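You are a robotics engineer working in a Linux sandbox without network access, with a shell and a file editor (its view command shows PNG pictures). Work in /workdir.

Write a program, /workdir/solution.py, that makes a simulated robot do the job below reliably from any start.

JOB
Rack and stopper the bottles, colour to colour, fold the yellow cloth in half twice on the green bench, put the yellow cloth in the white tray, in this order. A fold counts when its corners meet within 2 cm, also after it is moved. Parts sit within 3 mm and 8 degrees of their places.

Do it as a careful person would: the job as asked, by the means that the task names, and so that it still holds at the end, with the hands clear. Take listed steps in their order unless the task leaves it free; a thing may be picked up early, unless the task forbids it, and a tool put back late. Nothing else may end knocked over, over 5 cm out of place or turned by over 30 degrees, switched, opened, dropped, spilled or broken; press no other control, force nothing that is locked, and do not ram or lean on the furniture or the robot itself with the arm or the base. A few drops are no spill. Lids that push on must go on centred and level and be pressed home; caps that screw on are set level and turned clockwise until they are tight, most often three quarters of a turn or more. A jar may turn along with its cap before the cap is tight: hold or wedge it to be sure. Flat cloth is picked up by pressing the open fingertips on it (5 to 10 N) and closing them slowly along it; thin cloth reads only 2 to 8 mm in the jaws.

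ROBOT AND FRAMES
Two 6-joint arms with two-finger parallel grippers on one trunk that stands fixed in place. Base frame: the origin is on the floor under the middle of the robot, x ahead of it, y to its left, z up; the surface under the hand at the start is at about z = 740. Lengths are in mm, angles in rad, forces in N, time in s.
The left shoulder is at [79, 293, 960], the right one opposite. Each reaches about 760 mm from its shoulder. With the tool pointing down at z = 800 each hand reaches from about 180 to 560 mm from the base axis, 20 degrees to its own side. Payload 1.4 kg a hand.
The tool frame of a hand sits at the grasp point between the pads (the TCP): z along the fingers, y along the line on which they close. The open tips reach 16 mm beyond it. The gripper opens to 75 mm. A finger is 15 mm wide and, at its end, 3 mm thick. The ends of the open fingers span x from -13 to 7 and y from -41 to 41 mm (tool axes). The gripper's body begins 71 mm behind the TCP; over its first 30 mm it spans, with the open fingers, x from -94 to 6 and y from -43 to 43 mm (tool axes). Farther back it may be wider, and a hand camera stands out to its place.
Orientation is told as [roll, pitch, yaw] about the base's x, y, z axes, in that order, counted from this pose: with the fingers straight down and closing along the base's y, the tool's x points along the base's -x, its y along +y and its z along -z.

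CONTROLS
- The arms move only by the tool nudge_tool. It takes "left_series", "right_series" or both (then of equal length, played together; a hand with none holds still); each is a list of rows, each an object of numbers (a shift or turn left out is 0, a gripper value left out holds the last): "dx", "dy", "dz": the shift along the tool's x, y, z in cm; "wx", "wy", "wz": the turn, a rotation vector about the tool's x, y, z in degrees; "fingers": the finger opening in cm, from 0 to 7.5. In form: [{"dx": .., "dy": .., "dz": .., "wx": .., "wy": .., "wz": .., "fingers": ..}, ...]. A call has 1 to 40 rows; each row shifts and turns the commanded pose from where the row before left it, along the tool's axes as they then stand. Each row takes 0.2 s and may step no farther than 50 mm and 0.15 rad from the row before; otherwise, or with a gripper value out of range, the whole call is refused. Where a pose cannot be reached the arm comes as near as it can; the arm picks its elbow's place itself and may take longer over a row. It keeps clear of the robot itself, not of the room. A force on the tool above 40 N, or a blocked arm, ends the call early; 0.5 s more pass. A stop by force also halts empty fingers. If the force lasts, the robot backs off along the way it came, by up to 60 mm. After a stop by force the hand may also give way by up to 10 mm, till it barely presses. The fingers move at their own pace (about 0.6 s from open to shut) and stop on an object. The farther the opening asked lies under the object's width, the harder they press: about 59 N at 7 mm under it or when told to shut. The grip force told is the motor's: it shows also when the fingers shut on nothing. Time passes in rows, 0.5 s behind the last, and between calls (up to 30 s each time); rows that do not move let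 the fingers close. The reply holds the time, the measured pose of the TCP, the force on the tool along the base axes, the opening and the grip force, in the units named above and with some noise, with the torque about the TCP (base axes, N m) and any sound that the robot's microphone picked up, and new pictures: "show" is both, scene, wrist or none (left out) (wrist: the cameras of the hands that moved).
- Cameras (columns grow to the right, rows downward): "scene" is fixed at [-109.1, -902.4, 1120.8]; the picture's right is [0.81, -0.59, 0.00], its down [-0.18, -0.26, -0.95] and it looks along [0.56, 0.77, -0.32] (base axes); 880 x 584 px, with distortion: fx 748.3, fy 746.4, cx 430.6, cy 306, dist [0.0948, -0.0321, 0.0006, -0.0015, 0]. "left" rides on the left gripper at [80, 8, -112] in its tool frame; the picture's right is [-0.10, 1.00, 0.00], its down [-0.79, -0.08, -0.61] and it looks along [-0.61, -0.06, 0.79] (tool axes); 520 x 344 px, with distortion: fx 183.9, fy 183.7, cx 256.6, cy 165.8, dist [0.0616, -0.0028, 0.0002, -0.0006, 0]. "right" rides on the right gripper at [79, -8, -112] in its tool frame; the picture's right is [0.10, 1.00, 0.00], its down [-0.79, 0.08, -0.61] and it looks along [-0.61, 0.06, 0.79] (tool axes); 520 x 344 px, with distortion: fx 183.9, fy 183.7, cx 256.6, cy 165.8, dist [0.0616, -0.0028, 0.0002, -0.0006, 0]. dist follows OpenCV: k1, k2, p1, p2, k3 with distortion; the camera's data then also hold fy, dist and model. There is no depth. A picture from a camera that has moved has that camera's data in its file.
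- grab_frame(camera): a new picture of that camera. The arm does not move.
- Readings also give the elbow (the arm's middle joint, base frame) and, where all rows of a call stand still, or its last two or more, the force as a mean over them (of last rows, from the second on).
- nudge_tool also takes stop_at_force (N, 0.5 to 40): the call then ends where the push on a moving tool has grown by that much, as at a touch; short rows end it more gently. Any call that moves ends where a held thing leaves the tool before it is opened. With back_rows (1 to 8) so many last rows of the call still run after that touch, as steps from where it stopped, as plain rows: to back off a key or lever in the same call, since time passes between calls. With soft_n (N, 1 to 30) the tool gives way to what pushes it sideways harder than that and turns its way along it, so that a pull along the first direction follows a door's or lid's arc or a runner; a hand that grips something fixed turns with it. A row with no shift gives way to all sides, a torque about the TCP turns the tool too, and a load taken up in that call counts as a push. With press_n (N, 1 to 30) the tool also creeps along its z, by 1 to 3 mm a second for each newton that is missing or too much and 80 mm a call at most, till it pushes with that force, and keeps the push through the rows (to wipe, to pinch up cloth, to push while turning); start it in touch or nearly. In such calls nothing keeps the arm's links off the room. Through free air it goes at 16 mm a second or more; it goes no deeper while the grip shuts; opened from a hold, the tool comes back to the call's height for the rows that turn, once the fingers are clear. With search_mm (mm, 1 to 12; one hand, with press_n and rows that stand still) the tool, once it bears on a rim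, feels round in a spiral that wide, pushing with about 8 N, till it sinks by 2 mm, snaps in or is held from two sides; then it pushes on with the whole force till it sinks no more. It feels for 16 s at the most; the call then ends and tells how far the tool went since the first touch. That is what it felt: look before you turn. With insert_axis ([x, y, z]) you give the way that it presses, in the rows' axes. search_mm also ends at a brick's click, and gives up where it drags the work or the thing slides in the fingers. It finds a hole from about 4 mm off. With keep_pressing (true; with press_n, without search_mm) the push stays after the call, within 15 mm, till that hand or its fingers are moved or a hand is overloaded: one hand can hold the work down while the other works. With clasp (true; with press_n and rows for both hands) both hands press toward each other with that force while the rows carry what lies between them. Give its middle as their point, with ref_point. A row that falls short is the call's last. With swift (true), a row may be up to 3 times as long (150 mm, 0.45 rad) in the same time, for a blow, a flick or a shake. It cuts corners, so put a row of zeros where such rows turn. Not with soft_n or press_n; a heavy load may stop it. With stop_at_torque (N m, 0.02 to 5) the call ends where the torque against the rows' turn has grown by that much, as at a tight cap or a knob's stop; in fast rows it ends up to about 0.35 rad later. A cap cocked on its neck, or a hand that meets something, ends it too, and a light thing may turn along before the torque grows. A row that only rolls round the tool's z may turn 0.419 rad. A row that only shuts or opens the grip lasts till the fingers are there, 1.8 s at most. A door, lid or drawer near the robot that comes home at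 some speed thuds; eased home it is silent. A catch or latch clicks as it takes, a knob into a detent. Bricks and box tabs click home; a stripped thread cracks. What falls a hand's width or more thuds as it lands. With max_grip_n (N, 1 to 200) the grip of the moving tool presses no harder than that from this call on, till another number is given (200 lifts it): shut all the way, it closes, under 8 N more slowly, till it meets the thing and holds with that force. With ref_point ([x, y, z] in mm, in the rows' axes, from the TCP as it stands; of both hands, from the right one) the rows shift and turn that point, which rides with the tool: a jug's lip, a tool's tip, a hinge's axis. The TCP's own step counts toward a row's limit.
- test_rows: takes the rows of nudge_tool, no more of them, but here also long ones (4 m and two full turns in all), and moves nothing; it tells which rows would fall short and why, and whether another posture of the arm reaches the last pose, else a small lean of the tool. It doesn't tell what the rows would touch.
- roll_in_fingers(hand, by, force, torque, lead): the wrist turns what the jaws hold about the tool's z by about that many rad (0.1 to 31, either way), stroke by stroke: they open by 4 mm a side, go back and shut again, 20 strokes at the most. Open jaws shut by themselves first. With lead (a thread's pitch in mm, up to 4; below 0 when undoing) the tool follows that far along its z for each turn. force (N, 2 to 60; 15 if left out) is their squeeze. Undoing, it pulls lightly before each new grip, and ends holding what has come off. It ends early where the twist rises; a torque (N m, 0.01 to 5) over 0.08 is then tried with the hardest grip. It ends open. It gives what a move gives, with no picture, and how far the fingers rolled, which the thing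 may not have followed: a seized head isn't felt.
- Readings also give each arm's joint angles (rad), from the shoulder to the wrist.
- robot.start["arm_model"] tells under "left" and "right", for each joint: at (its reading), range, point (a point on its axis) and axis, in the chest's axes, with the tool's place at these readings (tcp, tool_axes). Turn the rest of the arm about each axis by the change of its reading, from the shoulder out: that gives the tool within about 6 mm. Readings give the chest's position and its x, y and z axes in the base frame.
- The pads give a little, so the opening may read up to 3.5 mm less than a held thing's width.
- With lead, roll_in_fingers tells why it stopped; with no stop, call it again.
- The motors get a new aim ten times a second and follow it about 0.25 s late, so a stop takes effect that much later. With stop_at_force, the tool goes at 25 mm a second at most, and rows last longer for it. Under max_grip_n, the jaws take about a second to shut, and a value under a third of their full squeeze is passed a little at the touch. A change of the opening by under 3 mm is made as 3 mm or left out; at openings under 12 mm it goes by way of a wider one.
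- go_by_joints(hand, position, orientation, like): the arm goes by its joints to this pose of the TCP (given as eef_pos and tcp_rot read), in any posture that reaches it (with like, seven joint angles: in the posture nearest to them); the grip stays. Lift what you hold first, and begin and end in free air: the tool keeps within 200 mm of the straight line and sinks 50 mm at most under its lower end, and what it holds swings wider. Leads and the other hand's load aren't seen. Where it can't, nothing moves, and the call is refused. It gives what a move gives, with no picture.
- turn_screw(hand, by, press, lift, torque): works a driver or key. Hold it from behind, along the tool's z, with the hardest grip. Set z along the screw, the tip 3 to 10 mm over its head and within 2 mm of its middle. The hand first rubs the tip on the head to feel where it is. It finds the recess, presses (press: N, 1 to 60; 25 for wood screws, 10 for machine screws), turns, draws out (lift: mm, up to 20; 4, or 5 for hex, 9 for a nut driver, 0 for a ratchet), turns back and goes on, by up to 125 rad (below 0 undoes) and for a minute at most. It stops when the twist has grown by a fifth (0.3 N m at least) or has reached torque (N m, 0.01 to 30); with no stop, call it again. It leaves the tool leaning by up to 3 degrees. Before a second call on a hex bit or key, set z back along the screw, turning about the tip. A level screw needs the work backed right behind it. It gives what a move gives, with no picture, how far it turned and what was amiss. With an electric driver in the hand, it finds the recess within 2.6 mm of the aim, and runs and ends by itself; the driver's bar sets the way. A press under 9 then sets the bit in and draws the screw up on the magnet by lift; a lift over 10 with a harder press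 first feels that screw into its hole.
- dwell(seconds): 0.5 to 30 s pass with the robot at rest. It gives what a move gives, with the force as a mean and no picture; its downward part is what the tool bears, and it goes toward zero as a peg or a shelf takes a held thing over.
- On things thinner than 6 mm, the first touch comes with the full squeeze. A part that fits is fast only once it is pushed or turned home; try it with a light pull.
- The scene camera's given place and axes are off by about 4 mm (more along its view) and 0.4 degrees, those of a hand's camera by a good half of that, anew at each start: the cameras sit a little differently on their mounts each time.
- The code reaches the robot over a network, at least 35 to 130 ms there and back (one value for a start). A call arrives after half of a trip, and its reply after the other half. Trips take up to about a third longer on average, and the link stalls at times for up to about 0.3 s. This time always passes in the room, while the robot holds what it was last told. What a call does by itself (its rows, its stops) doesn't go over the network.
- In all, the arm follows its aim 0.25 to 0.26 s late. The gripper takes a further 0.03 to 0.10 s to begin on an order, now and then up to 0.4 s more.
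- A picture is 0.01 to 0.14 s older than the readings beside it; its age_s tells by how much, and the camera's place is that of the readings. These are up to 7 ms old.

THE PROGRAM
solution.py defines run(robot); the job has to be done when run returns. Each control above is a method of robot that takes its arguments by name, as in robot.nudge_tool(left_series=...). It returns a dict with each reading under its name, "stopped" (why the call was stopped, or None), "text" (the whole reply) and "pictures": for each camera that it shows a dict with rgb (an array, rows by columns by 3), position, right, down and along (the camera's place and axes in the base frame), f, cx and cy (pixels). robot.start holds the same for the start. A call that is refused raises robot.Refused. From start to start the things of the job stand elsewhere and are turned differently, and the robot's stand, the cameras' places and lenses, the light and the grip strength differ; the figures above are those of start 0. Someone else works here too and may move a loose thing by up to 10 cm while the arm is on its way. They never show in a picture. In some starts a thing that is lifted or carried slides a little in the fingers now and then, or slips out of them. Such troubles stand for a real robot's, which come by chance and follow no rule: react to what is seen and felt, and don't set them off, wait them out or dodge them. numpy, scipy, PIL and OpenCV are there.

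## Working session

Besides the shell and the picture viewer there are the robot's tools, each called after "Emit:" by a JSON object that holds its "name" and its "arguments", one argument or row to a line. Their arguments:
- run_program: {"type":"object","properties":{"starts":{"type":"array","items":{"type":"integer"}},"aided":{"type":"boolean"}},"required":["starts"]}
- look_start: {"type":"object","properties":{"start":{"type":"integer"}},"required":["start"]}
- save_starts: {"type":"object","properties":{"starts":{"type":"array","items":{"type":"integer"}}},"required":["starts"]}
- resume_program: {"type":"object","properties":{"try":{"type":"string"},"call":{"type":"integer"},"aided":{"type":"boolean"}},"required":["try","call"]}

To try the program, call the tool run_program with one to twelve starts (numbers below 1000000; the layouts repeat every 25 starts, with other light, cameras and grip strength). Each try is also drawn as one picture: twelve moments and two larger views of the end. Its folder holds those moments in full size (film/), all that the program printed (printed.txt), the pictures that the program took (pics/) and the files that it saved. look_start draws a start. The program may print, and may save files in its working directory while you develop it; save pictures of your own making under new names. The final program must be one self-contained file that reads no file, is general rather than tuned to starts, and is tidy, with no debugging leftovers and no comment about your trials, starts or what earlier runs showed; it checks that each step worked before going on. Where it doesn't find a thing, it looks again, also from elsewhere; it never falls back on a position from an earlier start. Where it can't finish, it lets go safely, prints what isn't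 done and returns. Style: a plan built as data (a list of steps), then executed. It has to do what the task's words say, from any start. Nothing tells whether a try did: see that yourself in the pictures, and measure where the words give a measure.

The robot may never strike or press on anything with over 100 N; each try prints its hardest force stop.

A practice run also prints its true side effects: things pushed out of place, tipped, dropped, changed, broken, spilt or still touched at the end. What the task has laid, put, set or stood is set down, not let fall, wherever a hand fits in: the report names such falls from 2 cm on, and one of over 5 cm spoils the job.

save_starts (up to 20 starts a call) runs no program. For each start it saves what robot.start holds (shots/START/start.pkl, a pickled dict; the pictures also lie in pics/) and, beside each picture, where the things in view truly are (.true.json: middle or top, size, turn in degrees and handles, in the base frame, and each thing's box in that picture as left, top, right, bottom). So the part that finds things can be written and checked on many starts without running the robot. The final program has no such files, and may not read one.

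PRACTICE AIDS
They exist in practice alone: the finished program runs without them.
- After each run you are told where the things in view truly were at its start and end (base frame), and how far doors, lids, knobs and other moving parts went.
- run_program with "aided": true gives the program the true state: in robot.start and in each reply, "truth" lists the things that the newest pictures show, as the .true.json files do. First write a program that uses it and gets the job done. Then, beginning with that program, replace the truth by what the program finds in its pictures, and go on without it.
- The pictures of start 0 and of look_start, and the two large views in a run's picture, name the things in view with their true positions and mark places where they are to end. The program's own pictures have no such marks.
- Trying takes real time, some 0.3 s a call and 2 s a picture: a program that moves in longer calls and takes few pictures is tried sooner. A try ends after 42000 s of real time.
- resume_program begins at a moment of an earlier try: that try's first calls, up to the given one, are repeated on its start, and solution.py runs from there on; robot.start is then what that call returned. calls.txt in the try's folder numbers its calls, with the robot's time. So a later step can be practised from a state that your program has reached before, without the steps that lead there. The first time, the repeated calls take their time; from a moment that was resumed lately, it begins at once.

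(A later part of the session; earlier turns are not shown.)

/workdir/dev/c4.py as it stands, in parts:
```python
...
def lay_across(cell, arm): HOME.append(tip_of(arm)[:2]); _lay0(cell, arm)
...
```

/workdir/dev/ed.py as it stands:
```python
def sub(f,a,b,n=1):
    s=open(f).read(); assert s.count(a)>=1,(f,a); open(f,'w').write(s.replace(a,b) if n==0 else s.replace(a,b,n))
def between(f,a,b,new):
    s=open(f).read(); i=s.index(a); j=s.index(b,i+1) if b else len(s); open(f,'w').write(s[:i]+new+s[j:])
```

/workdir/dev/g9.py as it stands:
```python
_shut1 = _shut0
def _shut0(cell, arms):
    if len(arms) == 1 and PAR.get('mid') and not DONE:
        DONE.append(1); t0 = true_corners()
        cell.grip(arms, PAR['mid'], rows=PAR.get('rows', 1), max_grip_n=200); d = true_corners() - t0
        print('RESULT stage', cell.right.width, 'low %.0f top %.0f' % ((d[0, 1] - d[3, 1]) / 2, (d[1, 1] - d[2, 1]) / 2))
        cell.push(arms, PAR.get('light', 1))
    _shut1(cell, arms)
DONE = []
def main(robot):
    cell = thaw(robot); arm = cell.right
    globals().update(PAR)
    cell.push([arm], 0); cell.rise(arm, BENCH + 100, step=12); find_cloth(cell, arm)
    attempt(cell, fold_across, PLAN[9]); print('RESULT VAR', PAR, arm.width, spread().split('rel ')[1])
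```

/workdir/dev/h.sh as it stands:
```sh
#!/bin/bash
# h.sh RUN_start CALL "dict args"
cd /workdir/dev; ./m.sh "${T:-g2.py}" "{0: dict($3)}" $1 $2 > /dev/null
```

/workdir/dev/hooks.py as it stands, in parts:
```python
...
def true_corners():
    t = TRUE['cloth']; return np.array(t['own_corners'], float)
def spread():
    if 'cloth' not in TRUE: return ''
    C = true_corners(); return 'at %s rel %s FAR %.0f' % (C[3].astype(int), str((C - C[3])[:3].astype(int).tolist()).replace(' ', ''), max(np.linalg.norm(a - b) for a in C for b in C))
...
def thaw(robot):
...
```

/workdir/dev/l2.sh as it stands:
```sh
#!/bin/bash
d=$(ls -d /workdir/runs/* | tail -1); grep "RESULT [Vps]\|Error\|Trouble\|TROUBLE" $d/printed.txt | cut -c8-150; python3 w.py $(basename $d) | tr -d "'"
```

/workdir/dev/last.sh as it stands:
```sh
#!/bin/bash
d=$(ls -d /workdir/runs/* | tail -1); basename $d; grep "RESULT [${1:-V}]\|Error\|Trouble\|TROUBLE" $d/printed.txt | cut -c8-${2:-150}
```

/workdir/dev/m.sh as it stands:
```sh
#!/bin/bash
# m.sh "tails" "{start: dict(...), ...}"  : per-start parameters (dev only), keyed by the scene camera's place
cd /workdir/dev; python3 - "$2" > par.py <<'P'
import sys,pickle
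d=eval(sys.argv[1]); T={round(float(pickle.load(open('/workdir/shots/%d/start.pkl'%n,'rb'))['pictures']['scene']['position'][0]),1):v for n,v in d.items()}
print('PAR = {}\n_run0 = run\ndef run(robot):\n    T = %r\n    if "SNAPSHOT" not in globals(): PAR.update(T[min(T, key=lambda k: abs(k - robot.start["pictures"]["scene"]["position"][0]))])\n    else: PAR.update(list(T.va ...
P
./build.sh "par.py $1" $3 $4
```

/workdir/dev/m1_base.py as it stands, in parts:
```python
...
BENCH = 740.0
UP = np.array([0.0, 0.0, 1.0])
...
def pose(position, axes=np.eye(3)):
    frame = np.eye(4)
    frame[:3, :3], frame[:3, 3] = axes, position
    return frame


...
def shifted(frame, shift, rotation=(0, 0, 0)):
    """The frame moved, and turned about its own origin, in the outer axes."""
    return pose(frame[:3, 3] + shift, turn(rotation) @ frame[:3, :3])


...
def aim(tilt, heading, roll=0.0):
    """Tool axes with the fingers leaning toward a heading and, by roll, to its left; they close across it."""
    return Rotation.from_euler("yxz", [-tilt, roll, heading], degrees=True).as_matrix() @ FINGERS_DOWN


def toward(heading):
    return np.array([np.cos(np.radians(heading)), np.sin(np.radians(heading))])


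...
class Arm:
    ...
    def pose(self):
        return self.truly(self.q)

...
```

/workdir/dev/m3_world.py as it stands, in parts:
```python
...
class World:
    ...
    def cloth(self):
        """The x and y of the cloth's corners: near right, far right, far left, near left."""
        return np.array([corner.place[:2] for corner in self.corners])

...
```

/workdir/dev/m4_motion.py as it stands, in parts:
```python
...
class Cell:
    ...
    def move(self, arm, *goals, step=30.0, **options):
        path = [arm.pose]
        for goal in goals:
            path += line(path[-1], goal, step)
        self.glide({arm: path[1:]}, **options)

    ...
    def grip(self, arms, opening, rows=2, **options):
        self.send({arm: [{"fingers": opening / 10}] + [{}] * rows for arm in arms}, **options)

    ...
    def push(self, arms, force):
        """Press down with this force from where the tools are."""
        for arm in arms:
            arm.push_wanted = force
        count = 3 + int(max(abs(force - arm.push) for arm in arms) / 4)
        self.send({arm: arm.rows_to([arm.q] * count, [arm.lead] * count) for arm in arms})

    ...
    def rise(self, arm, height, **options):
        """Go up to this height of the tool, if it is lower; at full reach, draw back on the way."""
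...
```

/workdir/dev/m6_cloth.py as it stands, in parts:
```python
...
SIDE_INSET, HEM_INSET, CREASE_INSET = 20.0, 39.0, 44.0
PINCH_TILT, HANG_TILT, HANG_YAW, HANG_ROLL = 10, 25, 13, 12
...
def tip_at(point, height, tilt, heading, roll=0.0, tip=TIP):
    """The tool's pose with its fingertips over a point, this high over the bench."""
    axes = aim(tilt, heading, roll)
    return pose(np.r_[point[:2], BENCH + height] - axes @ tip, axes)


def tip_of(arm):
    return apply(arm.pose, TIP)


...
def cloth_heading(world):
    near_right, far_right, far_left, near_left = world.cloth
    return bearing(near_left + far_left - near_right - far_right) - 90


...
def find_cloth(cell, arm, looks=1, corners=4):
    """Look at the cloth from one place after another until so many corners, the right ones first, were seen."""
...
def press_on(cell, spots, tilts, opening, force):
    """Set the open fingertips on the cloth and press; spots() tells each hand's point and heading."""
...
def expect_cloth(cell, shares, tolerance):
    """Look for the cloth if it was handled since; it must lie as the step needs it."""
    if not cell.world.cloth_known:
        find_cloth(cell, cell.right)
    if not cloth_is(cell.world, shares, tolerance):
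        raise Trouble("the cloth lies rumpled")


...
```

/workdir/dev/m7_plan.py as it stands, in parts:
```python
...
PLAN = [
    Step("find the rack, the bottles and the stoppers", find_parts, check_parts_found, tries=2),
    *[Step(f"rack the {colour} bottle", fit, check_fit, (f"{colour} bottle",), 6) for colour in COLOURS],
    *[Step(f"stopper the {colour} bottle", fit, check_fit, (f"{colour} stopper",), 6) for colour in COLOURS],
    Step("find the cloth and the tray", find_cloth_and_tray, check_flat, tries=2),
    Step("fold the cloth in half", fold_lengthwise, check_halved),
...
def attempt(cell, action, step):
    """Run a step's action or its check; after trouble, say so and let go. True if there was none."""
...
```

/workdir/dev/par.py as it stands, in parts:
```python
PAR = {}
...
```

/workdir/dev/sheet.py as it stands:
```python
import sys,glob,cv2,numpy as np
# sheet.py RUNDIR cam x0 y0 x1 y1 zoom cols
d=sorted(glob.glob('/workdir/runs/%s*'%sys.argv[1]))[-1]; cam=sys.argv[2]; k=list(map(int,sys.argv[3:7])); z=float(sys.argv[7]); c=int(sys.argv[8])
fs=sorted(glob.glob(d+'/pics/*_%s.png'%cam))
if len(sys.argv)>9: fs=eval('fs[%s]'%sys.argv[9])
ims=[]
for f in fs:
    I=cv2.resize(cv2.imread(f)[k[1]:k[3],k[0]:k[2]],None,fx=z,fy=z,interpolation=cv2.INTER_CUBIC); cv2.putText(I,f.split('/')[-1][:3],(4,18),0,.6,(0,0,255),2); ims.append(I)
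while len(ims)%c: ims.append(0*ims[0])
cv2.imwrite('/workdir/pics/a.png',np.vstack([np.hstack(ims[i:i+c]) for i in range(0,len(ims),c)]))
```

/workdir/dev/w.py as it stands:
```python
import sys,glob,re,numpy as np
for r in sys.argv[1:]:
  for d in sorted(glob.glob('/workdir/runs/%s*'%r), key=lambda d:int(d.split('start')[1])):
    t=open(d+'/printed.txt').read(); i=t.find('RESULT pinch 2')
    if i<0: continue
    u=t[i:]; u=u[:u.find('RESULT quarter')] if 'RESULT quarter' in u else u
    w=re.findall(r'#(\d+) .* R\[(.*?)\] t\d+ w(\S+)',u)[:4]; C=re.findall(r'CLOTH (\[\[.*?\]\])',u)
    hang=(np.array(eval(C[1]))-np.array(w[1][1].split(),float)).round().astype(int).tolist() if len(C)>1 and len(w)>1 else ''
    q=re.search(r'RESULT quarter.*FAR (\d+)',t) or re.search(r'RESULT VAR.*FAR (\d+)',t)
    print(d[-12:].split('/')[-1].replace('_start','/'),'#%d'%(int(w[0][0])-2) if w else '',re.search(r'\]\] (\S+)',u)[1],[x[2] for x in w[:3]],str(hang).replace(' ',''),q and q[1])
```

Emit:
{"name": "resume_program", "arguments": {
  "try": "089_start30",
  "call": 84,
  "aided": true
}}

```text
start 30: the program ran to its end; ended at 189 s after 26 calls; force stops 0; side effects: none; picture: runs/099_start30/film.png
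truly, at the start (base frame, mm): bottle rack middle [440.0, 360.0, 753.0], turned -90.0 degrees; red density bottle middle [620.0, 288.0, 783.0], turned -90.0 degrees; red stopper middle [550.0, 360.0, 765.0], turned -90.0 degrees; blue density bottle middle [620.0, 432.0, 783.0], turned -90.0 degrees; blue stopper middle [550.0, 288.0, 765.0], turned -90.0 degrees; black density bottle middle [620.0, 360.0, 783.0], turned -90.0 degrees; black stopper middle [550.0, 432.0, 765.0], turned -90.0 degrees; yellow cloth middle [514.0, 40.0, 741.0], its own corners [[367.0, -126.0, 741.0], [664.0, -129.0, 742.0], [662.0, 210.0, 741.0], [364.0, 206.0, 746.0]], 100% lying open; green bench top [520.0, 40.0, 740.0], turned -90.0 degrees; cloth tray top [510.0, -290.0, 744.0], turned -90.0 degrees; white tray middle [510.0, -290.0, 752.0], turned -90.0 degrees
truly, at the end (base frame, mm): bottle rack middle [440.0, 360.0, 753.0], turned -90.0 degrees; red density bottle middle [620.0, 288.0, 783.0], turned -90.0 degrees; red stopper middle [550.0, 360.0, 765.0], turned -90.0 degrees; blue density bottle middle [620.0, 432.0, 783.0], turned -90.0 degrees; blue stopper middle [550.0, 288.0, 765.0], turned -90.0 degrees; black density bottle middle [620.0, 360.0, 783.0], turned -90.0 degrees; black stopper middle [550.0, 432.0, 765.0], turned -90.0 degrees; yellow cloth middle [396.0, -14.0, 746.0], its own corners [[485.0, 33.0, 742.0], [492.0, 26.0, 741.0], [497.0, 26.0, 744.0], [495.0, 26.0, 742.0]], 26% lying open; green bench top [520.0, 40.0, 740.0], turned -90.0 degrees; cloth tray top [510.0, -290.0, 744.0], turned -90.0 degrees; white tray middle [510.0, -290.0, 752.0], turned -90.0 degrees; density bottle leaflet middle [784.0, -31.0, 873.0], turned -89.0 degrees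; bottle tray middle [590.0, 360.0, 748.0], turned -90.0 degrees
```

```bash
cd /workdir/dev; ./l2.sh; T=g9.py ./h.sh 098_start11 66 "DOUBLE_PINCH=56,mid=24"
```

```text
stage 21.9 low 18 top 20
pinch 2 [[0]] 3.3 10 true [[14, 21], [15, 23], [14, -22], [13, -19]]
VAR {'DOUBLE_PINCH': 56, 'mid': 24} 24.3 [[-10,7,0],[-3,0,-1],[2,0,2]] FAR 14
099/30 #103 3.3 [3.3, 3.3, 3.3] [[92,-29,-139],[94,-41,-133],[90,-23,-124],[91,-31,-132]] 14
```

Emit:
{"name": "resume_program", "arguments": {
  "try": "098_start11",
  "call": 66,
  "aided": true
}}

```text
start 11: the program ran to its end; ended at 173 s after 26 calls; force stops 0; side effects: none; picture: runs/100_start11/film.png
truly, at the start (base frame, mm): bottle rack middle [440.0, 260.0, 753.0], turned -90.0 degrees; red density bottle middle [630.0, 167.0, 783.0], turned -89.0 degrees; red stopper middle [559.0, 238.0, 765.0], turned -89.0 degrees; blue density bottle middle [627.0, 311.0, 783.0], turned -89.0 degrees; blue stopper middle [560.0, 166.0, 765.0], turned -89.0 degrees; black density bottle middle [629.0, 239.0, 783.0], turned -89.0 degrees; black stopper middle [557.0, 310.0, 765.0], turned -89.0 degrees; yellow cloth middle [514.0, -60.0, 741.0], its own corners [[367.0, -226.0, 741.0], [664.0, -229.0, 742.0], [662.0, 110.0, 741.0], [364.0, 106.0, 746.0]], 100% lying open; green bench top [520.0, -60.0, 740.0], turned -90.0 degrees; cloth tray top [510.0, -390.0, 744.0], turned -90.0 degrees
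truly, at the end (base frame, mm): bottle rack middle [440.0, 260.0, 753.0], turned -90.0 degrees; red density bottle middle [630.0, 167.0, 783.0], turned -89.0 degrees; red stopper middle [559.0, 238.0, 765.0], turned -89.0 degrees; blue density bottle middle [627.0, 311.0, 783.0], turned -89.0 degrees; blue stopper middle [560.0, 166.0, 765.0], turned -89.0 degrees; black density bottle middle [629.0, 239.0, 783.0], turned -89.0 degrees; black stopper middle [557.0, 310.0, 765.0], turned -89.0 degrees; yellow cloth middle [389.0, -123.0, 744.0], its own corners [[484.0, -81.0, 743.0], [487.0, -86.0, 741.0], [485.0, -73.0, 745.0], [483.0, -75.0, 743.0]], 27% lying open; green bench top [520.0, -60.0, 740.0], turned -90.0 degrees; cloth tray top [510.0, -390.0, 744.0], turned -90.0 degrees; white tray middle [510.0, -390.0, 752.0], turned -90.0 degrees; density bottle leaflet middle [798.0, -60.0, 873.0], turned -91.0 degrees
```

```bash
cd /workdir/dev; ./l2.sh
```

```text
stage 22.0 low 20 top 22
pinch 2 [[0]] 5.6 10 true [[7, 18], [8, 19], [11, -27], [11, -25]]
VAR {'DOUBLE_PINCH': 56, 'mid': 24} 24.4 [[1,-6,0],[4,-11,-2],[2,2,2]] FAR 14
100/11 #85 5.6 [5.6, 3.2, 3.2] [[105,-2,-139],[105,-9,-139],[110,2,-124],[101,-1,-142]] 14
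```

```bash
cd /workdir/dev; T=g9.py ./h.sh 058_start3 63 "DOUBLE_PINCH=56,mid=24"
```

```text
(no output)
```

Emit:
{"name": "resume_program", "arguments": {
  "try": "058_start3",
  "call": 63,
  "aided": true
}}

```text
start 3: the program ran to its end; ended at 173 s after 26 calls; force stops 0; side effects: none; picture: runs/101_start3/film.png
truly, at the start (base frame, mm): bottle rack middle [440.0, 210.0, 753.0], turned -90.0 degrees; red density bottle middle [641.0, 131.0, 783.0], turned -86.0 degrees; red stopper middle [566.0, 198.0, 765.0], turned -86.0 degrees; blue density bottle middle [631.0, 275.0, 783.0], turned -86.0 degrees; blue stopper middle [571.0, 126.0, 765.0], turned -86.0 degrees; black density bottle middle [636.0, 203.0, 783.0], turned -86.0 degrees; black stopper middle [561.0, 270.0, 765.0], turned -86.0 degrees; yellow cloth middle [514.0, -110.0, 741.0], its own corners [[367.0, -276.0, 741.0], [664.0, -279.0, 742.0], [662.0, 60.0, 741.0], [364.0, 56.0, 746.0]], 100% lying open; green bench top [520.0, -110.0, 740.0], turned -90.0 degrees; cloth tray top [510.0, -440.0, 744.0], turned -90.0 degrees
truly, at the end (base frame, mm): bottle rack middle [440.0, 210.0, 753.0], turned -90.0 degrees; red density bottle middle [641.0, 131.0, 783.0], turned -86.0 degrees; red stopper middle [566.0, 198.0, 765.0], turned -86.0 degrees; blue density bottle middle [631.0, 275.0, 783.0], turned -86.0 degrees; blue stopper middle [571.0, 126.0, 765.0], turned -86.0 degrees; black density bottle middle [636.0, 203.0, 783.0], turned -86.0 degrees; black stopper middle [561.0, 270.0, 765.0], turned -86.0 degrees; yellow cloth middle [395.0, -170.0, 745.0], its own corners [[487.0, -128.0, 741.0], [425.0, -154.0, 741.0], [503.0, -153.0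, 741.0], [502.0, -135.0, 741.0]], 28% lying open; green bench top [520.0, -110.0, 740.0], turned -90.0 degrees; cloth tray top [510.0, -440.0, 744.0], turned -90.0 degrees; white tray middle [510.0, -440.0, 752.0], turned -90.0 degrees; density bottle leaflet middle [805.0, -110.0, 873.0], turned -90.0 degrees
```

```bash
cd /workdir/dev; ./l2.sh; T=g9.py ./h.sh 058_start9 71 "DOUBLE_PINCH=56,mid=24"
```

```text
stage 23.3 low 23 top 24
pinch 2 [[0]] 6.8 10 true [[13, 22], [15, 24], [28, -35], [25, -32]]
VAR {'DOUBLE_PINCH': 56, 'mid': 24} 24.5 [[-15,7,0],[-77,-19,0],[1,-18,0]] FAR 79
101/3 #82 6.8 [6.8, 4.4, 4.2] [[108,-170,-200],[45,-195,-200],[122,-196,-200],[123,-178,-200]] 79
```

Emit:
{"name": "resume_program", "arguments": {
  "try": "058_start9",
  "call": 71,
  "aided": true
}}

```text
start 9: the program ran to its end; ended at 177 s after 26 calls; force stops 0; side effects: none; picture: runs/102_start9/film.png
truly, at the start (base frame, mm): bottle rack middle [440.0, 310.0, 753.0], turned -90.0 degrees; red density bottle middle [639.0, 221.0, 783.0], turned -87.0 degrees; red stopper middle [565.0, 289.0, 765.0], turned -87.0 degrees; blue density bottle middle [631.0, 365.0, 783.0], turned -87.0 degrees; blue stopper middle [569.0, 217.0, 765.0], turned -87.0 degrees; black density bottle middle [635.0, 293.0, 783.0], turned -87.0 degrees; black stopper middle [561.0, 361.0, 765.0], turned -87.0 degrees; yellow cloth middle [514.0, -10.0, 741.0], its own corners [[367.0, -176.0, 741.0], [664.0, -179.0, 742.0], [662.0, 160.0, 741.0], [364.0, 156.0, 746.0]], 100% lying open; green bench top [520.0, -10.0, 740.0], turned -90.0 degrees; cloth tray top [510.0, -340.0, 744.0], turned -90.0 degrees
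truly, at the end (base frame, mm): bottle rack middle [440.0, 310.0, 753.0], turned -90.0 degrees; red density bottle middle [639.0, 221.0, 783.0], turned -87.0 degrees; red stopper middle [565.0, 289.0, 765.0], turned -87.0 degrees; blue density bottle middle [631.0, 365.0, 783.0], turned -87.0 degrees; blue stopper middle [569.0, 217.0, 765.0], turned -87.0 degrees; black density bottle middle [635.0, 293.0, 783.0], turned -87.0 degrees; black stopper middle [561.0, 361.0, 765.0], turned -87.0 degrees; yellow cloth middle [385.0, -76.0, 744.0], its own corners [[486.0, -42.0, 743.0], [488.0, -46.0, 741.0], [480.0, -32.0, 745.0], [478.0, -32.0, 744.0]], 27% lying open; green bench top [520.0, -10.0, 740.0], turned -90.0 degrees; cloth tray top [510.0, -340.0, 744.0], turned -90.0 degrees; white tray middle [510.0, -340.0, 752.0], turned -90.0 degrees; density bottle leaflet middle [805.0, -10.0, 873.0], turned -90.0 degrees
```

```bash
cd /workdir/dev; ./l2.sh; T=g9.py ./h.sh 058_start11 65 "DOUBLE_PINCH=56,mid=24"
```

```text
stage 23.3 low 22 top 22
pinch 2 [[0]] 4.1 10 true [[13, 22], [14, 24], [40, -44], [37, -43]]
VAR {'DOUBLE_PINCH': 56, 'mid': 24} 24.0 [[8,-10,-1],[10,-14,-3],[2,0,1]] FAR 17
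102/9 #90 4.1 [4.1, 4.0, 3.9] [[106,-178,-204],[107,-181,-206],[100,-168,-201],[98,-169,-203]] 17
```

Emit:
{"name": "resume_program", "arguments": {
  "try": "058_start11",
  "call": 65,
  "aided": true
}}

```text
start 11: the program ran to its end; ended at 175 s after 26 calls; force stops 0; side effects: none; picture: runs/103_start11/film.png
truly, at the start (base frame, mm): bottle rack middle [440.0, 260.0, 753.0], turned -90.0 degrees; red density bottle middle [630.0, 167.0, 783.0], turned -89.0 degrees; red stopper middle [559.0, 238.0, 765.0], turned -89.0 degrees; blue density bottle middle [627.0, 311.0, 783.0], turned -89.0 degrees; blue stopper middle [560.0, 166.0, 765.0], turned -89.0 degrees; black density bottle middle [629.0, 239.0, 783.0], turned -89.0 degrees; black stopper middle [557.0, 310.0, 765.0], turned -89.0 degrees; yellow cloth middle [514.0, -60.0, 741.0], its own corners [[367.0, -226.0, 741.0], [664.0, -229.0, 742.0], [662.0, 110.0, 741.0], [364.0, 106.0, 746.0]], 100% lying open; green bench top [520.0, -60.0, 740.0], turned -90.0 degrees; cloth tray top [510.0, -390.0, 744.0], turned -90.0 degrees
truly, at the end (base frame, mm): bottle rack middle [440.0, 260.0, 753.0], turned -90.0 degrees; red density bottle middle [630.0, 167.0, 783.0], turned -89.0 degrees; red stopper middle [559.0, 238.0, 765.0], turned -89.0 degrees; blue density bottle middle [627.0, 311.0, 783.0], turned -89.0 degrees; blue stopper middle [560.0, 166.0, 765.0], turned -89.0 degrees; black density bottle middle [629.0, 239.0, 783.0], turned -89.0 degrees; black stopper middle [557.0, 310.0, 765.0], turned -89.0 degrees; yellow cloth middle [401.0, -111.0, 746.0], its own corners [[495.0, -67.0, 741.0], [504.0, -98.0, 741.0], [502.0, -82.0, 745.0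], [500.0, -67.0, 742.0]], 27% lying open; green bench top [520.0, -60.0, 740.0], turned -90.0 degrees; cloth tray top [510.0, -390.0, 744.0], turned -90.0 degrees; white tray middle [510.0, -390.0, 752.0], turned -90.0 degrees; density bottle leaflet middle [798.0, -60.0, 873.0], turned -91.0 degrees
```

```bash
cd /workdir/dev; ./l2.sh
```

```text
stage 24.0 low 20 top 22
pinch 2 [[0]] 4.8 10 true [[13, 21], [15, 23], [35, -38], [33, -33]]
VAR {'DOUBLE_PINCH': 56, 'mid': 24} 24.4 [[-5,0,-1],[4,-31,-1],[2,-15,3]] FAR 32
103/11 #84 4.8 [4.8, 4.4, 4.4] [[108,20,-134],[106,12,-132],[115,32,-112],[111,22,-136]] 32
```

```bash
cd /workdir/dev; python3 - <<'E'
from ed import *
sub('g9.py',"        cell.push(arms, PAR.get('light', 1))\n","""        z = tip_of(arms[0]); cell.push(arms, PAR.get('light', 1))
        if PAR.get('lift'):
            for _ in range(3):
                if tip_of(arms[0])[2] - z[2] < PAR['lift'] - 1: cell.move(arms[0], shifted(arms[0].pose, z + UP * PAR['lift'] - tip_of(arms[0])), rows=2, free=False) if 0 else cell.move(arms[0], shifted(arms[0].pose, z + UP * PAR['lift'] - tip_of(arms[0])), free=False)
        d = true_corners() - t0; print('RESULT stage 2', tip_of(arms[0]) - z, 'low %.0f top %.0f' % ((d[0, 1] - d[3, 1]) / 2, (d[1, 1] - d[2, 1]) / 2))
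""")
E
T=g9.py ./h.sh 058_start3 63 "DOUBLE_PINCH=56,mid=24,light=0,lift=3.5"
```

```text
(no output)
```

Emit:
{"name": "resume_program", "arguments": {
  "try": "058_start3",
  "call": 63,
  "aided": true
}}

```text
start 3: the program ran to its end; ended at 171 s after 28 calls; force stops 0; side effects: none; picture: runs/104_start3/film.png
truly, at the start (base frame, mm): bottle rack middle [440.0, 210.0, 753.0], turned -90.0 degrees; red density bottle middle [641.0, 131.0, 783.0], turned -86.0 degrees; red stopper middle [566.0, 198.0, 765.0], turned -86.0 degrees; blue density bottle middle [631.0, 275.0, 783.0], turned -86.0 degrees; blue stopper middle [571.0, 126.0, 765.0], turned -86.0 degrees; black density bottle middle [636.0, 203.0, 783.0], turned -86.0 degrees; black stopper middle [561.0, 270.0, 765.0], turned -86.0 degrees; yellow cloth middle [514.0, -110.0, 741.0], its own corners [[367.0, -276.0, 741.0], [664.0, -279.0, 742.0], [662.0, 60.0, 741.0], [364.0, 56.0, 746.0]], 100% lying open; green bench top [520.0, -110.0, 740.0], turned -90.0 degrees; cloth tray top [510.0, -440.0, 744.0], turned -90.0 degrees
truly, at the end (base frame, mm): bottle rack middle [440.0, 210.0, 753.0], turned -90.0 degrees; red density bottle middle [641.0, 131.0, 783.0], turned -86.0 degrees; red stopper middle [566.0, 198.0, 765.0], turned -86.0 degrees; blue density bottle middle [631.0, 275.0, 783.0], turned -86.0 degrees; blue stopper middle [571.0, 126.0, 765.0], turned -86.0 degrees; black density bottle middle [636.0, 203.0, 783.0], turned -86.0 degrees; black stopper middle [561.0, 270.0, 765.0], turned -86.0 degrees; yellow cloth middle [388.0, -170.0, 744.0], its own corners [[483.0, -130.0, 742.0], [486.0, -135.0, 741.0], [489.0, -132.0, 745.0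], [485.0, -123.0, 743.0]], 27% lying open; green bench top [520.0, -110.0, 740.0], turned -90.0 degrees; cloth tray top [510.0, -440.0, 744.0], turned -90.0 degrees; white tray middle [510.0, -440.0, 752.0], turned -90.0 degrees; density bottle leaflet middle [805.0, -110.0, 873.0], turned -90.0 degrees
```

```bash
cd /workdir/dev; ./l2.sh; T=g9.py ./h.sh 058_start11 65 "DOUBLE_PINCH=56,mid=24,light=0,lift=3.5"
```

```text
stage 23.1 low 22 top 24
stage 2 [0.  0.5 3.8] low 22 top 24
pinch 2 [[0]] 3.7 10 true [[13, 20], [15, 22], [44, -46], [43, -46]]
VAR {'DOUBLE_PINCH': 56, 'mid': 24, 'light': 0, 'lift': 3.5} 23.6 [[-2,-7,-1],[1,-12,-2],[4,-9,2]] FAR 12
104/3 #84 3.7 [3.7, 3.7, 3.7] [[103,-174,-202],[106,-180,-203],[108,-176,-199],[105,-168,-201]] 12
```

Emit:
{"name": "resume_program", "arguments": {
  "try": "058_start11",
  "call": 65,
  "aided": true
}}

```text
start 11: the program ran to its end; ended at 172 s after 27 calls; force stops 0; side effects: none; picture: runs/105_start11/film.png
truly, at the start (base frame, mm): bottle rack middle [440.0, 260.0, 753.0], turned -90.0 degrees; red density bottle middle [630.0, 167.0, 783.0], turned -89.0 degrees; red stopper middle [559.0, 238.0, 765.0], turned -89.0 degrees; blue density bottle middle [627.0, 311.0, 783.0], turned -89.0 degrees; blue stopper middle [560.0, 166.0, 765.0], turned -89.0 degrees; black density bottle middle [629.0, 239.0, 783.0], turned -89.0 degrees; black stopper middle [557.0, 310.0, 765.0], turned -89.0 degrees; yellow cloth middle [514.0, -60.0, 741.0], its own corners [[367.0, -226.0, 741.0], [664.0, -229.0, 742.0], [662.0, 110.0, 741.0], [364.0, 106.0, 746.0]], 100% lying open; green bench top [520.0, -60.0, 740.0], turned -90.0 degrees; cloth tray top [510.0, -390.0, 744.0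], turned -90.0 degrees
truly, at the end (base frame, mm): bottle rack middle [440.0, 260.0, 753.0], turned -90.0 degrees; red density bottle middle [630.0, 167.0, 783.0], turned -89.0 degrees; red stopper middle [559.0, 238.0, 765.0], turned -89.0 degrees; blue density bottle middle [627.0, 311.0, 783.0], turned -89.0 degrees; blue stopper middle [560.0, 166.0, 765.0], turned -89.0 degrees; black density bottle middle [629.0, 239.0, 783.0], turned -89.0 degrees; black stopper middle [557.0, 310.0, 765.0], turned -89.0 degrees; yellow cloth middle [393.0, -127.0, 746.0], its own corners [[490.0, -83.0, 741.0], [503.0, -130.0, 741.0], [490.0, -86.0, 744.0], [489.0, -79.0, 741.0]], 29% lying open; green bench top [520.0, -60.0, 740.0], turned -90.0 degrees; cloth tray top [510.0, -390.0, 744.0], turned -90.0 degrees; white tray middle [510.0, -390.0, 752.0], turned -90.0 degrees; density bottle leaflet middle [798.0, -60.0, 873.0], turned -91.0 degrees
```

```bash
cd /workdir/dev; ./l2.sh
```

```text
stage 24.4 low 20 top 22
stage 2 [-0.5 -0.7  3.8] low 21 top 22
pinch 2 [[0]] 4.0 10 true [[11, 18], [12, 19], [42, -47], [41, -46]]
VAR {'DOUBLE_PINCH': 56, 'mid': 24, 'light': 0, 'lift': 3.5} 24.0 [[1,-4,0],[14,-51,0],[1,-7,3]] FAR 53
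105/11 #85 4.0 [4.0, 3.6, 3.6] [[110,-2,-133],[110,-8,-130],[113,0,-118],[103,-1,-138]] 53
```

```bash
cd /workdir/dev; cat > g10.py <<'E'
def main(robot):
    cell = thaw(robot); arm = cell.right; world = cell.world
    cell.push([arm], 0); cell.rise(arm, BENCH + 100, step=12); find_cloth(cell, arm)
    press_on(cell, lambda: {arm: (world.cloth[1:3].mean(0) - HEM_INSET * toward(cloth_heading(world)), cloth_heading(world))}, {arm: 10}, PAR['open'], 7)
    t0 = true_corners(); print('RESULT inset', (t0[:, :2] - tip_of(arm)[:2]).round().tolist()); z = tip_of(arm)
    robot.grab_frame(camera='right')
    for w in PAR['stages']:
        with suppress(Trouble): cell.grip([arm], w, rows=1, max_grip_n=200, show='wrist')
        print('RESULT stage', arm.width, tip_of(arm) - z, (true_corners() - t0)[:, :2].round().astype(int).tolist())
E
T=g10.py ./h.sh 058_start11 65 "open=56,stages=(40,24,0)"
```

```text
(no output)
```

Emit:
{"name": "resume_program", "arguments": {
  "try": "058_start11",
  "call": 65,
  "aided": true
}}

```text
start 11: the program ran to its end; ended at 146 s after 20 calls; force stops 0; side effects: bottle cloth is still touched; picture: runs/106_start11/film.png
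truly, at the start (base frame, mm): bottle rack middle [440.0, 260.0, 753.0], turned -90.0 degrees; red density bottle middle [630.0, 167.0, 783.0], turned -89.0 degrees; red stopper middle [559.0, 238.0, 765.0], turned -89.0 degrees; blue density bottle middle [627.0, 311.0, 783.0], turned -89.0 degrees; blue stopper middle [560.0, 166.0, 765.0], turned -89.0 degrees; black density bottle middle [629.0, 239.0, 783.0], turned -89.0 degrees; black stopper middle [557.0, 310.0, 765.0], turned -89.0 degrees; yellow cloth middle [514.0, -60.0, 741.0], its own corners [[367.0, -226.0, 741.0], [664.0, -229.0, 742.0], [662.0, 110.0, 741.0], [364.0, 106.0, 746.0]], 100% lying open; green bench top [520.0, -60.0, 740.0], turned -90.0 degrees; cloth tray top [510.0, -390.0, 744.0], turned -90.0 degrees
truly, at the end (base frame, mm): bottle rack middle [440.0, 260.0, 753.0], turned -90.0 degrees; red density bottle middle [630.0, 167.0, 783.0], turned -89.0 degrees; red stopper middle [559.0, 238.0, 765.0], turned -89.0 degrees; blue density bottle middle [627.0, 311.0, 783.0], turned -89.0 degrees; blue stopper middle [560.0, 166.0, 765.0], turned -89.0 degrees; black density bottle middle [629.0, 239.0, 783.0], turned -89.0 degrees; black stopper middle [557.0, 310.0, 765.0], turned -89.0 degrees; yellow cloth middle [370.0, -58.0, 743.0], its own corners [[444.0, -197.0, 741.0], [446.0, -197.0, 744.0], [463.0, 70.0, 742.0], [462.0, 71.0, 741.0]], 46% lying open; green bench top [520.0, -60.0, 740.0], turned -90.0 degrees; cloth tray top [510.0, -390.0, 744.0], turned -90.0 degrees; white tray middle [510.0, -390.0, 752.0], turned -90.0 degrees; bottle tray middle [599.0, 238.0, 748.0], turned -89.0 degrees; density bottle leaflet middle [798.0, -60.0, 873.0], turned -91.0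 degrees
```

```bash
cd /workdir/dev; ./last.sh is; python3 sheet.py 106 right 150 40 370 220 3 2 -4:
```

```text
106_start11
inset [[41.0, -167.0], [41.0, -169.0], [39.0, 170.0], [38.0, 171.0]]
stage 38.8 [-0.3 -1.4 -0.6] [[6, 10], [7, 10], [8, -14], [8, -13]]
stage 23.2 [-0.3 -1.4 -0.6] [[12, 20], [13, 21], [18, -26], [18, -24]]
stage 4.4 [-0.2  0.  -0.4] [[17, 26], [19, 28], [38, -44], [38, -44]]
```

View /workdir/pics/a.png

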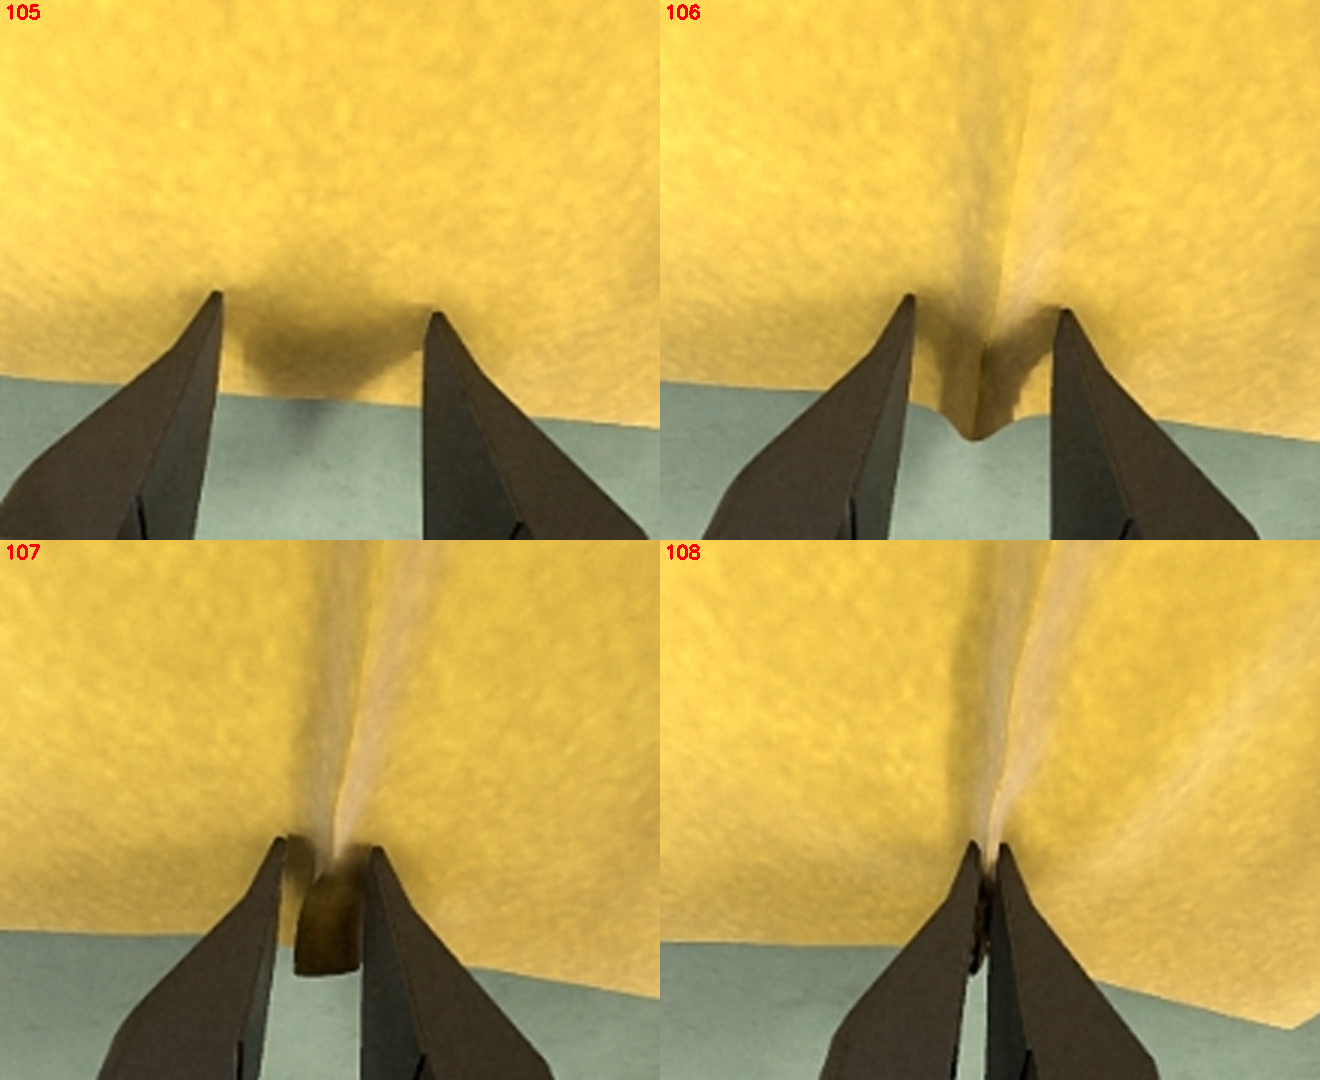

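```bash
cd /workdir/dev; cat > g11.py <<'E'
def fold_across(cell):
    world, arm = cell.world, cell.right; pre, inset = PAR.get('pre', 100), PAR.get('inset', HEM_INSET)
    cell.move(cell.left, pose([230, 480, BENCH + 200], aim(10, 30)))
    expect_cloth(cell, (0.5, 1), (20, 60))
    press_on(cell, lambda: {arm: (world.cloth[1:3].mean(0) - pre * toward(cloth_heading(world)), cloth_heading(world))}, {arm: 10}, PAR.get('open', 56), 7)
    t0 = true_corners(); z = tip_of(arm); heading = cloth_heading(world)
    def say(n): print('RESULT stage', n, arm.width, tip_of(arm) - z, str((true_corners() - t0)[:, :2].round().astype(int).tolist()).replace(' ', ''))
    show = dict(show='wrist') if PAR.get('pics') else {}
    cell.grip([arm], PAR.get('mid', 30), rows=1, max_grip_n=200, **show); say(1)
    z1 = tip_of(arm); cell.push([arm], 0)
    at = lambda ahead, h: tip_at(z1[:2] + ahead * toward(heading), z1[2] - BENCH + h, PINCH_TILT, heading)
    cell.move(arm, at(0, 8), step=4, free=False)
    cell.move(arm, at(pre - inset, 8), step=8)
    goal = at(pre - inset, PAR.get('lift', 3))
    for _ in range(3):
        cell.move(arm, goal, step=4, free=False)
        if abs(arm.pose[2, 3] - goal[2, 3]) < 1: break
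    say(2)
    if show: robot_ = cell.robot.grab_frame(camera='right')
    lay_across(cell, arm)
def main(robot):
    cell = thaw(robot); arm = cell.right
    cell.push([arm], 0); cell.rise(arm, BENCH + 100, step=12); find_cloth(cell, arm)
    attempt(cell, fold_across, PLAN[9]); print('RESULT VAR', PAR, arm.width, spread().split('rel ')[1])
E
T=g11.py ./h.sh 058_start11 65 "pics=1"
```

```text
(no output)
```

Emit:
{"name": "resume_program", "arguments": {
  "try": "058_start11",
  "call": 65,
  "aided": true
}}

```text
start 11: the program ran to its end; ended at 176 s after 30 calls; force stops 0; side effects: none; picture: runs/107_start11/film.png
truly, at the start (base frame, mm): bottle rack middle [440.0, 260.0, 753.0], turned -90.0 degrees; red density bottle middle [630.0, 167.0, 783.0], turned -89.0 degrees; red stopper middle [559.0, 238.0, 765.0], turned -89.0 degrees; blue density bottle middle [627.0, 311.0, 783.0], turned -89.0 degrees; blue stopper middle [560.0, 166.0, 765.0], turned -89.0 degrees; black density bottle middle [629.0, 239.0, 783.0], turned -89.0 degrees; black stopper middle [557.0, 310.0, 765.0], turned -89.0 degrees; yellow cloth middle [514.0, -60.0, 741.0], its own corners [[367.0, -226.0, 741.0], [664.0, -229.0, 742.0], [662.0, 110.0, 741.0], [364.0, 106.0, 746.0]], 100% lying open; green bench top [520.0, -60.0, 740.0], turned -90.0 degrees; cloth tray top [510.0, -390.0, 744.0], turned -90.0 degrees
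truly, at the end (base frame, mm): bottle rack middle [440.0, 260.0, 753.0], turned -90.0 degrees; red density bottle middle [630.0, 167.0, 783.0], turned -89.0 degrees; red stopper middle [559.0, 238.0, 765.0], turned -89.0 degrees; blue density bottle middle [627.0, 311.0, 783.0], turned -89.0 degrees; blue stopper middle [560.0, 166.0, 765.0], turned -89.0 degrees; black density bottle middle [629.0, 239.0, 783.0], turned -89.0 degrees; black stopper middle [557.0, 310.0, 765.0], turned -89.0 degrees; yellow cloth middle [369.0, -122.0, 745.0], its own corners [[446.0, -48.0, 741.0], [454.0, -65.0, 741.0], [448.0, -48.0, 744.0], [447.0, -47.0, 742.0]], 26% lying open; green bench top [520.0, -60.0, 740.0], turned -90.0 degrees; cloth tray top [510.0, -390.0, 744.0], turned -90.0 degrees; white tray middle [510.0, -390.0, 752.0], turned -90.0 degrees; density bottle leaflet middle [798.0, -60.0, 873.0], turned -91.0 degrees
```

```bash
cd /workdir/dev; ./l2.sh; python3 sheet.py 107 right 110 0 410 220 2 2 -2:
```

```text
stage 1 29.2 [ 0.2 -0.2  0. ] [[-11,5],[-11,5],[-9,-9],[-8,-8]]
stage 2 28.8 [61.2  0.7  2.8] [[-11,5],[-11,5],[-9,-9],[-8,-8]]
pinch 2 [[0]] 3.6 10 true [[6, 8], [7, 10], [5, -8], [4, -8]]
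VAR {'pics': 1} 24.4 [[-1,-1,-1],[7,-18,-1],[1,-1,2]] FAR 19
107/11 #87 3.6 [3.6, 3.6, 3.2] [[65,-141,-198],[72,-158,-198],[67,-141,-195],[66,-140,-197]] 19
```

View /workdir/pics/a.png

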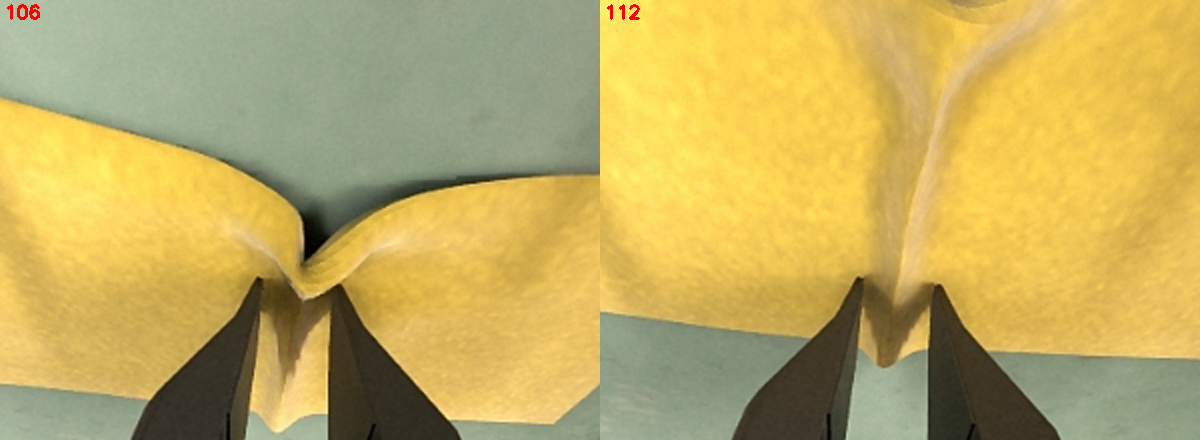

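```bash
cd /workdir/dev; T=g11.py ./h.sh 058_start11 65 "pre=76"
```

```text
(no output)
```

Emit:
{"name": "resume_program", "arguments": {
  "try": "058_start11",
  "call": 65,
  "aided": true
}}

```text
start 11: the program ran to its end; ended at 179 s after 29 calls; force stops 0; side effects: none; picture: runs/108_start11/film.png
truly, at the start (base frame, mm): bottle rack middle [440.0, 260.0, 753.0], turned -90.0 degrees; red density bottle middle [630.0, 167.0, 783.0], turned -89.0 degrees; red stopper middle [559.0, 238.0, 765.0], turned -89.0 degrees; blue density bottle middle [627.0, 311.0, 783.0], turned -89.0 degrees; blue stopper middle [560.0, 166.0, 765.0], turned -89.0 degrees; black density bottle middle [629.0, 239.0, 783.0], turned -89.0 degrees; black stopper middle [557.0, 310.0, 765.0], turned -89.0 degrees; yellow cloth middle [514.0, -60.0, 741.0], its own corners [[367.0, -226.0, 741.0], [664.0, -229.0, 742.0], [662.0, 110.0, 741.0], [364.0, 106.0, 746.0]], 100% lying open; green bench top [520.0, -60.0, 740.0], turned -90.0 degrees; cloth tray top [510.0, -390.0, 744.0], turned -90.0 degrees
truly, at the end (base frame, mm): bottle rack middle [440.0, 260.0, 753.0], turned -90.0 degrees; red density bottle middle [630.0, 167.0, 783.0], turned -89.0 degrees; red stopper middle [559.0, 238.0, 765.0], turned -89.0 degrees; blue density bottle middle [627.0, 311.0, 783.0], turned -89.0 degrees; blue stopper middle [560.0, 166.0, 765.0], turned -89.0 degrees; black density bottle middle [629.0, 239.0, 783.0], turned -89.0 degrees; black stopper middle [557.0, 310.0, 765.0], turned -89.0 degrees; yellow cloth middle [383.0, -81.0, 751.0], its own corners [[354.0, -139.0, 741.0], [478.0, -71.0, 741.0], [486.0, -76.0, 742.0], [324.0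, 63.0, 741.0]], 32% lying open; green bench top [520.0, -60.0, 740.0], turned -90.0 degrees; cloth tray top [510.0, -390.0, 744.0], turned -90.0 degrees; white tray middle [510.0, -390.0, 752.0], turned -90.0 degrees; density bottle leaflet middle [798.0, -60.0, 873.0], turned -91.0 degrees
```

```bash
cd /workdir/dev; ./l2.sh; T=g11.py ./h.sh 058_start3 63 "pre=76"
```

```text
stage 1 29.2 [ 0.4 -1.6  0.1] [[-1,5],[1,13],[-2,-14],[-3,-7]]
stage 2 28.8 [39.1 -1.1  2.6] [[-1,4],[2,11],[-1,-14],[-3,-7]]
pinch 2 [[0]] 2.4 10 true [[0, 0], [5, 8], [5, -5], [0, 1]]
VAR {'pre': 76} 24.0 [[30,-202,0],[154,-134,0],[162,-139,1]] FAR 213
108/11 #87 2.4 [2.4, 2.4, 2.4] [[-31,-229,-197],[91,-160,-197],[99,-166,-196],[-57,-25,-197]] 213
```

Emit:
{"name": "resume_program", "arguments": {
  "try": "058_start3",
  "call": 63,
  "aided": true
}}

```text
start 3: the program ran to its end; ended at 149 s after 22 calls; force stops 0; side effects: none; picture: runs/109_start3/film.png
truly, at the start (base frame, mm): bottle rack middle [440.0, 210.0, 753.0], turned -90.0 degrees; red density bottle middle [641.0, 131.0, 783.0], turned -86.0 degrees; red stopper middle [566.0, 198.0, 765.0], turned -86.0 degrees; blue density bottle middle [631.0, 275.0, 783.0], turned -86.0 degrees; blue stopper middle [571.0, 126.0, 765.0], turned -86.0 degrees; black density bottle middle [636.0, 203.0, 783.0], turned -86.0 degrees; black stopper middle [561.0, 270.0, 765.0], turned -86.0 degrees; yellow cloth middle [514.0, -110.0, 741.0], its own corners [[367.0, -276.0, 741.0], [664.0, -279.0, 742.0], [662.0, 60.0, 741.0], [364.0, 56.0, 746.0]], 100% lying open; green bench top [520.0, -110.0, 740.0], turned -90.0 degrees; cloth tray top [510.0, -440.0, 744.0], turned -90.0 degrees
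truly, at the end (base frame, mm): bottle rack middle [440.0, 210.0, 753.0], turned -90.0 degrees; red density bottle middle [641.0, 131.0, 783.0], turned -86.0 degrees; red stopper middle [566.0, 198.0, 765.0], turned -86.0 degrees; blue density bottle middle [631.0, 275.0, 783.0], turned -86.0 degrees; blue stopper middle [571.0, 126.0, 765.0], turned -86.0 degrees; black density bottle middle [636.0, 203.0, 783.0], turned -86.0 degrees; black stopper middle [561.0, 270.0, 765.0], turned -86.0 degrees; yellow cloth middle [354.0, -106.0, 742.0], its own corners [[423.0, -274.0, 741.0], [425.0, -270.0, 744.0], [427.0, 56.0, 742.0], [424.0, 63.0, 741.0]], 50% lying open; green bench top [520.0, -110.0, 740.0], turned -90.0 degrees; cloth tray top [510.0, -440.0, 744.0], turned -90.0 degrees; white tray middle [510.0, -440.0, 752.0], turned -90.0 degrees; bottle tray middle [606.0, 201.0, 748.0], turned -86.0 degrees
```

```bash
cd /workdir/dev; ./l2.sh; T=g11.py ./h.sh 098_start11 66 "pre=76"
```

```text
 stopped in row 1 (right hand): the held thing left the tool; the commanded pose is now the measured one
VAR {'pre': 76} 53.0 [[-1,-337,0],[1,-333,3],[3,-7,1]] FAR 337
```

Emit:
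{"name": "resume_program", "arguments": {
  "try": "098_start11",
  "call": 66,
  "aided": true
}}

```text
start 11: the program ran to its end; ended at 173 s after 29 calls; force stops 0; side effects: none; picture: runs/110_start11/film.png
truly, at the start (base frame, mm): bottle rack middle [440.0, 260.0, 753.0], turned -90.0 degrees; red density bottle middle [630.0, 167.0, 783.0], turned -89.0 degrees; red stopper middle [559.0, 238.0, 765.0], turned -89.0 degrees; blue density bottle middle [627.0, 311.0, 783.0], turned -89.0 degrees; blue stopper middle [560.0, 166.0, 765.0], turned -89.0 degrees; black density bottle middle [629.0, 239.0, 783.0], turned -89.0 degrees; black stopper middle [557.0, 310.0, 765.0], turned -89.0 degrees; yellow cloth middle [514.0, -60.0, 741.0], its own corners [[367.0, -226.0, 741.0], [664.0, -229.0, 742.0], [662.0, 110.0, 741.0], [364.0, 106.0, 746.0]], 100% lying open; green bench top [520.0, -60.0, 740.0], turned -90.0 degrees; cloth tray top [510.0, -390.0, 744.0], turned -90.0 degrees
truly, at the end (base frame, mm): bottle rack middle [440.0, 260.0, 753.0], turned -90.0 degrees; red density bottle middle [630.0, 167.0, 783.0], turned -89.0 degrees; red stopper middle [559.0, 238.0, 765.0], turned -89.0 degrees; blue density bottle middle [627.0, 311.0, 783.0], turned -89.0 degrees; blue stopper middle [560.0, 166.0, 765.0], turned -89.0 degrees; black density bottle middle [629.0, 239.0, 783.0], turned -89.0 degrees; black stopper middle [557.0, 310.0, 765.0], turned -89.0 degrees; yellow cloth middle [384.0, -86.0, 754.0], its own corners [[390.0, -147.0, 741.0], [467.0, -65.0, 741.0], [482.0, -73.0, 741.0], [312.0, 60.0, 741.0]], 31% lying open; green bench top [520.0, -60.0, 740.0], turned -90.0 degrees; cloth tray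 top [510.0, -390.0, 744.0], turned -90.0 degrees; white tray middle [510.0, -390.0, 752.0], turned -90.0 degrees; density bottle leaflet middle [798.0, -60.0, 873.0], turned -91.0 degrees
```

```bash
cd /workdir/dev; ./l2.sh
```

```text
stage 1 28.8 [ 0.  -0.3 -0.2] [[-7,9],[-6,9],[-3,-14],[-3,-12]]
stage 2 28.0 [37.2 -0.7  2.7] [[-7,9],[-7,9],[-3,-14],[-3,-12]]
pinch 2 [[0]] 2.0 10 true [[1, 0], [6, 7], [4, -4], [0, 1]]
VAR {'pre': 76} 24.0 [[78,-207,0],[155,-125,0],[170,-133,0]] FAR 221
110/11 #88 2.0 [2.0, 2.0, 2.0] [[6,-232,-200],[82,-152,-200],[96,-161,-200],[-68,-23,-200]] 221
```

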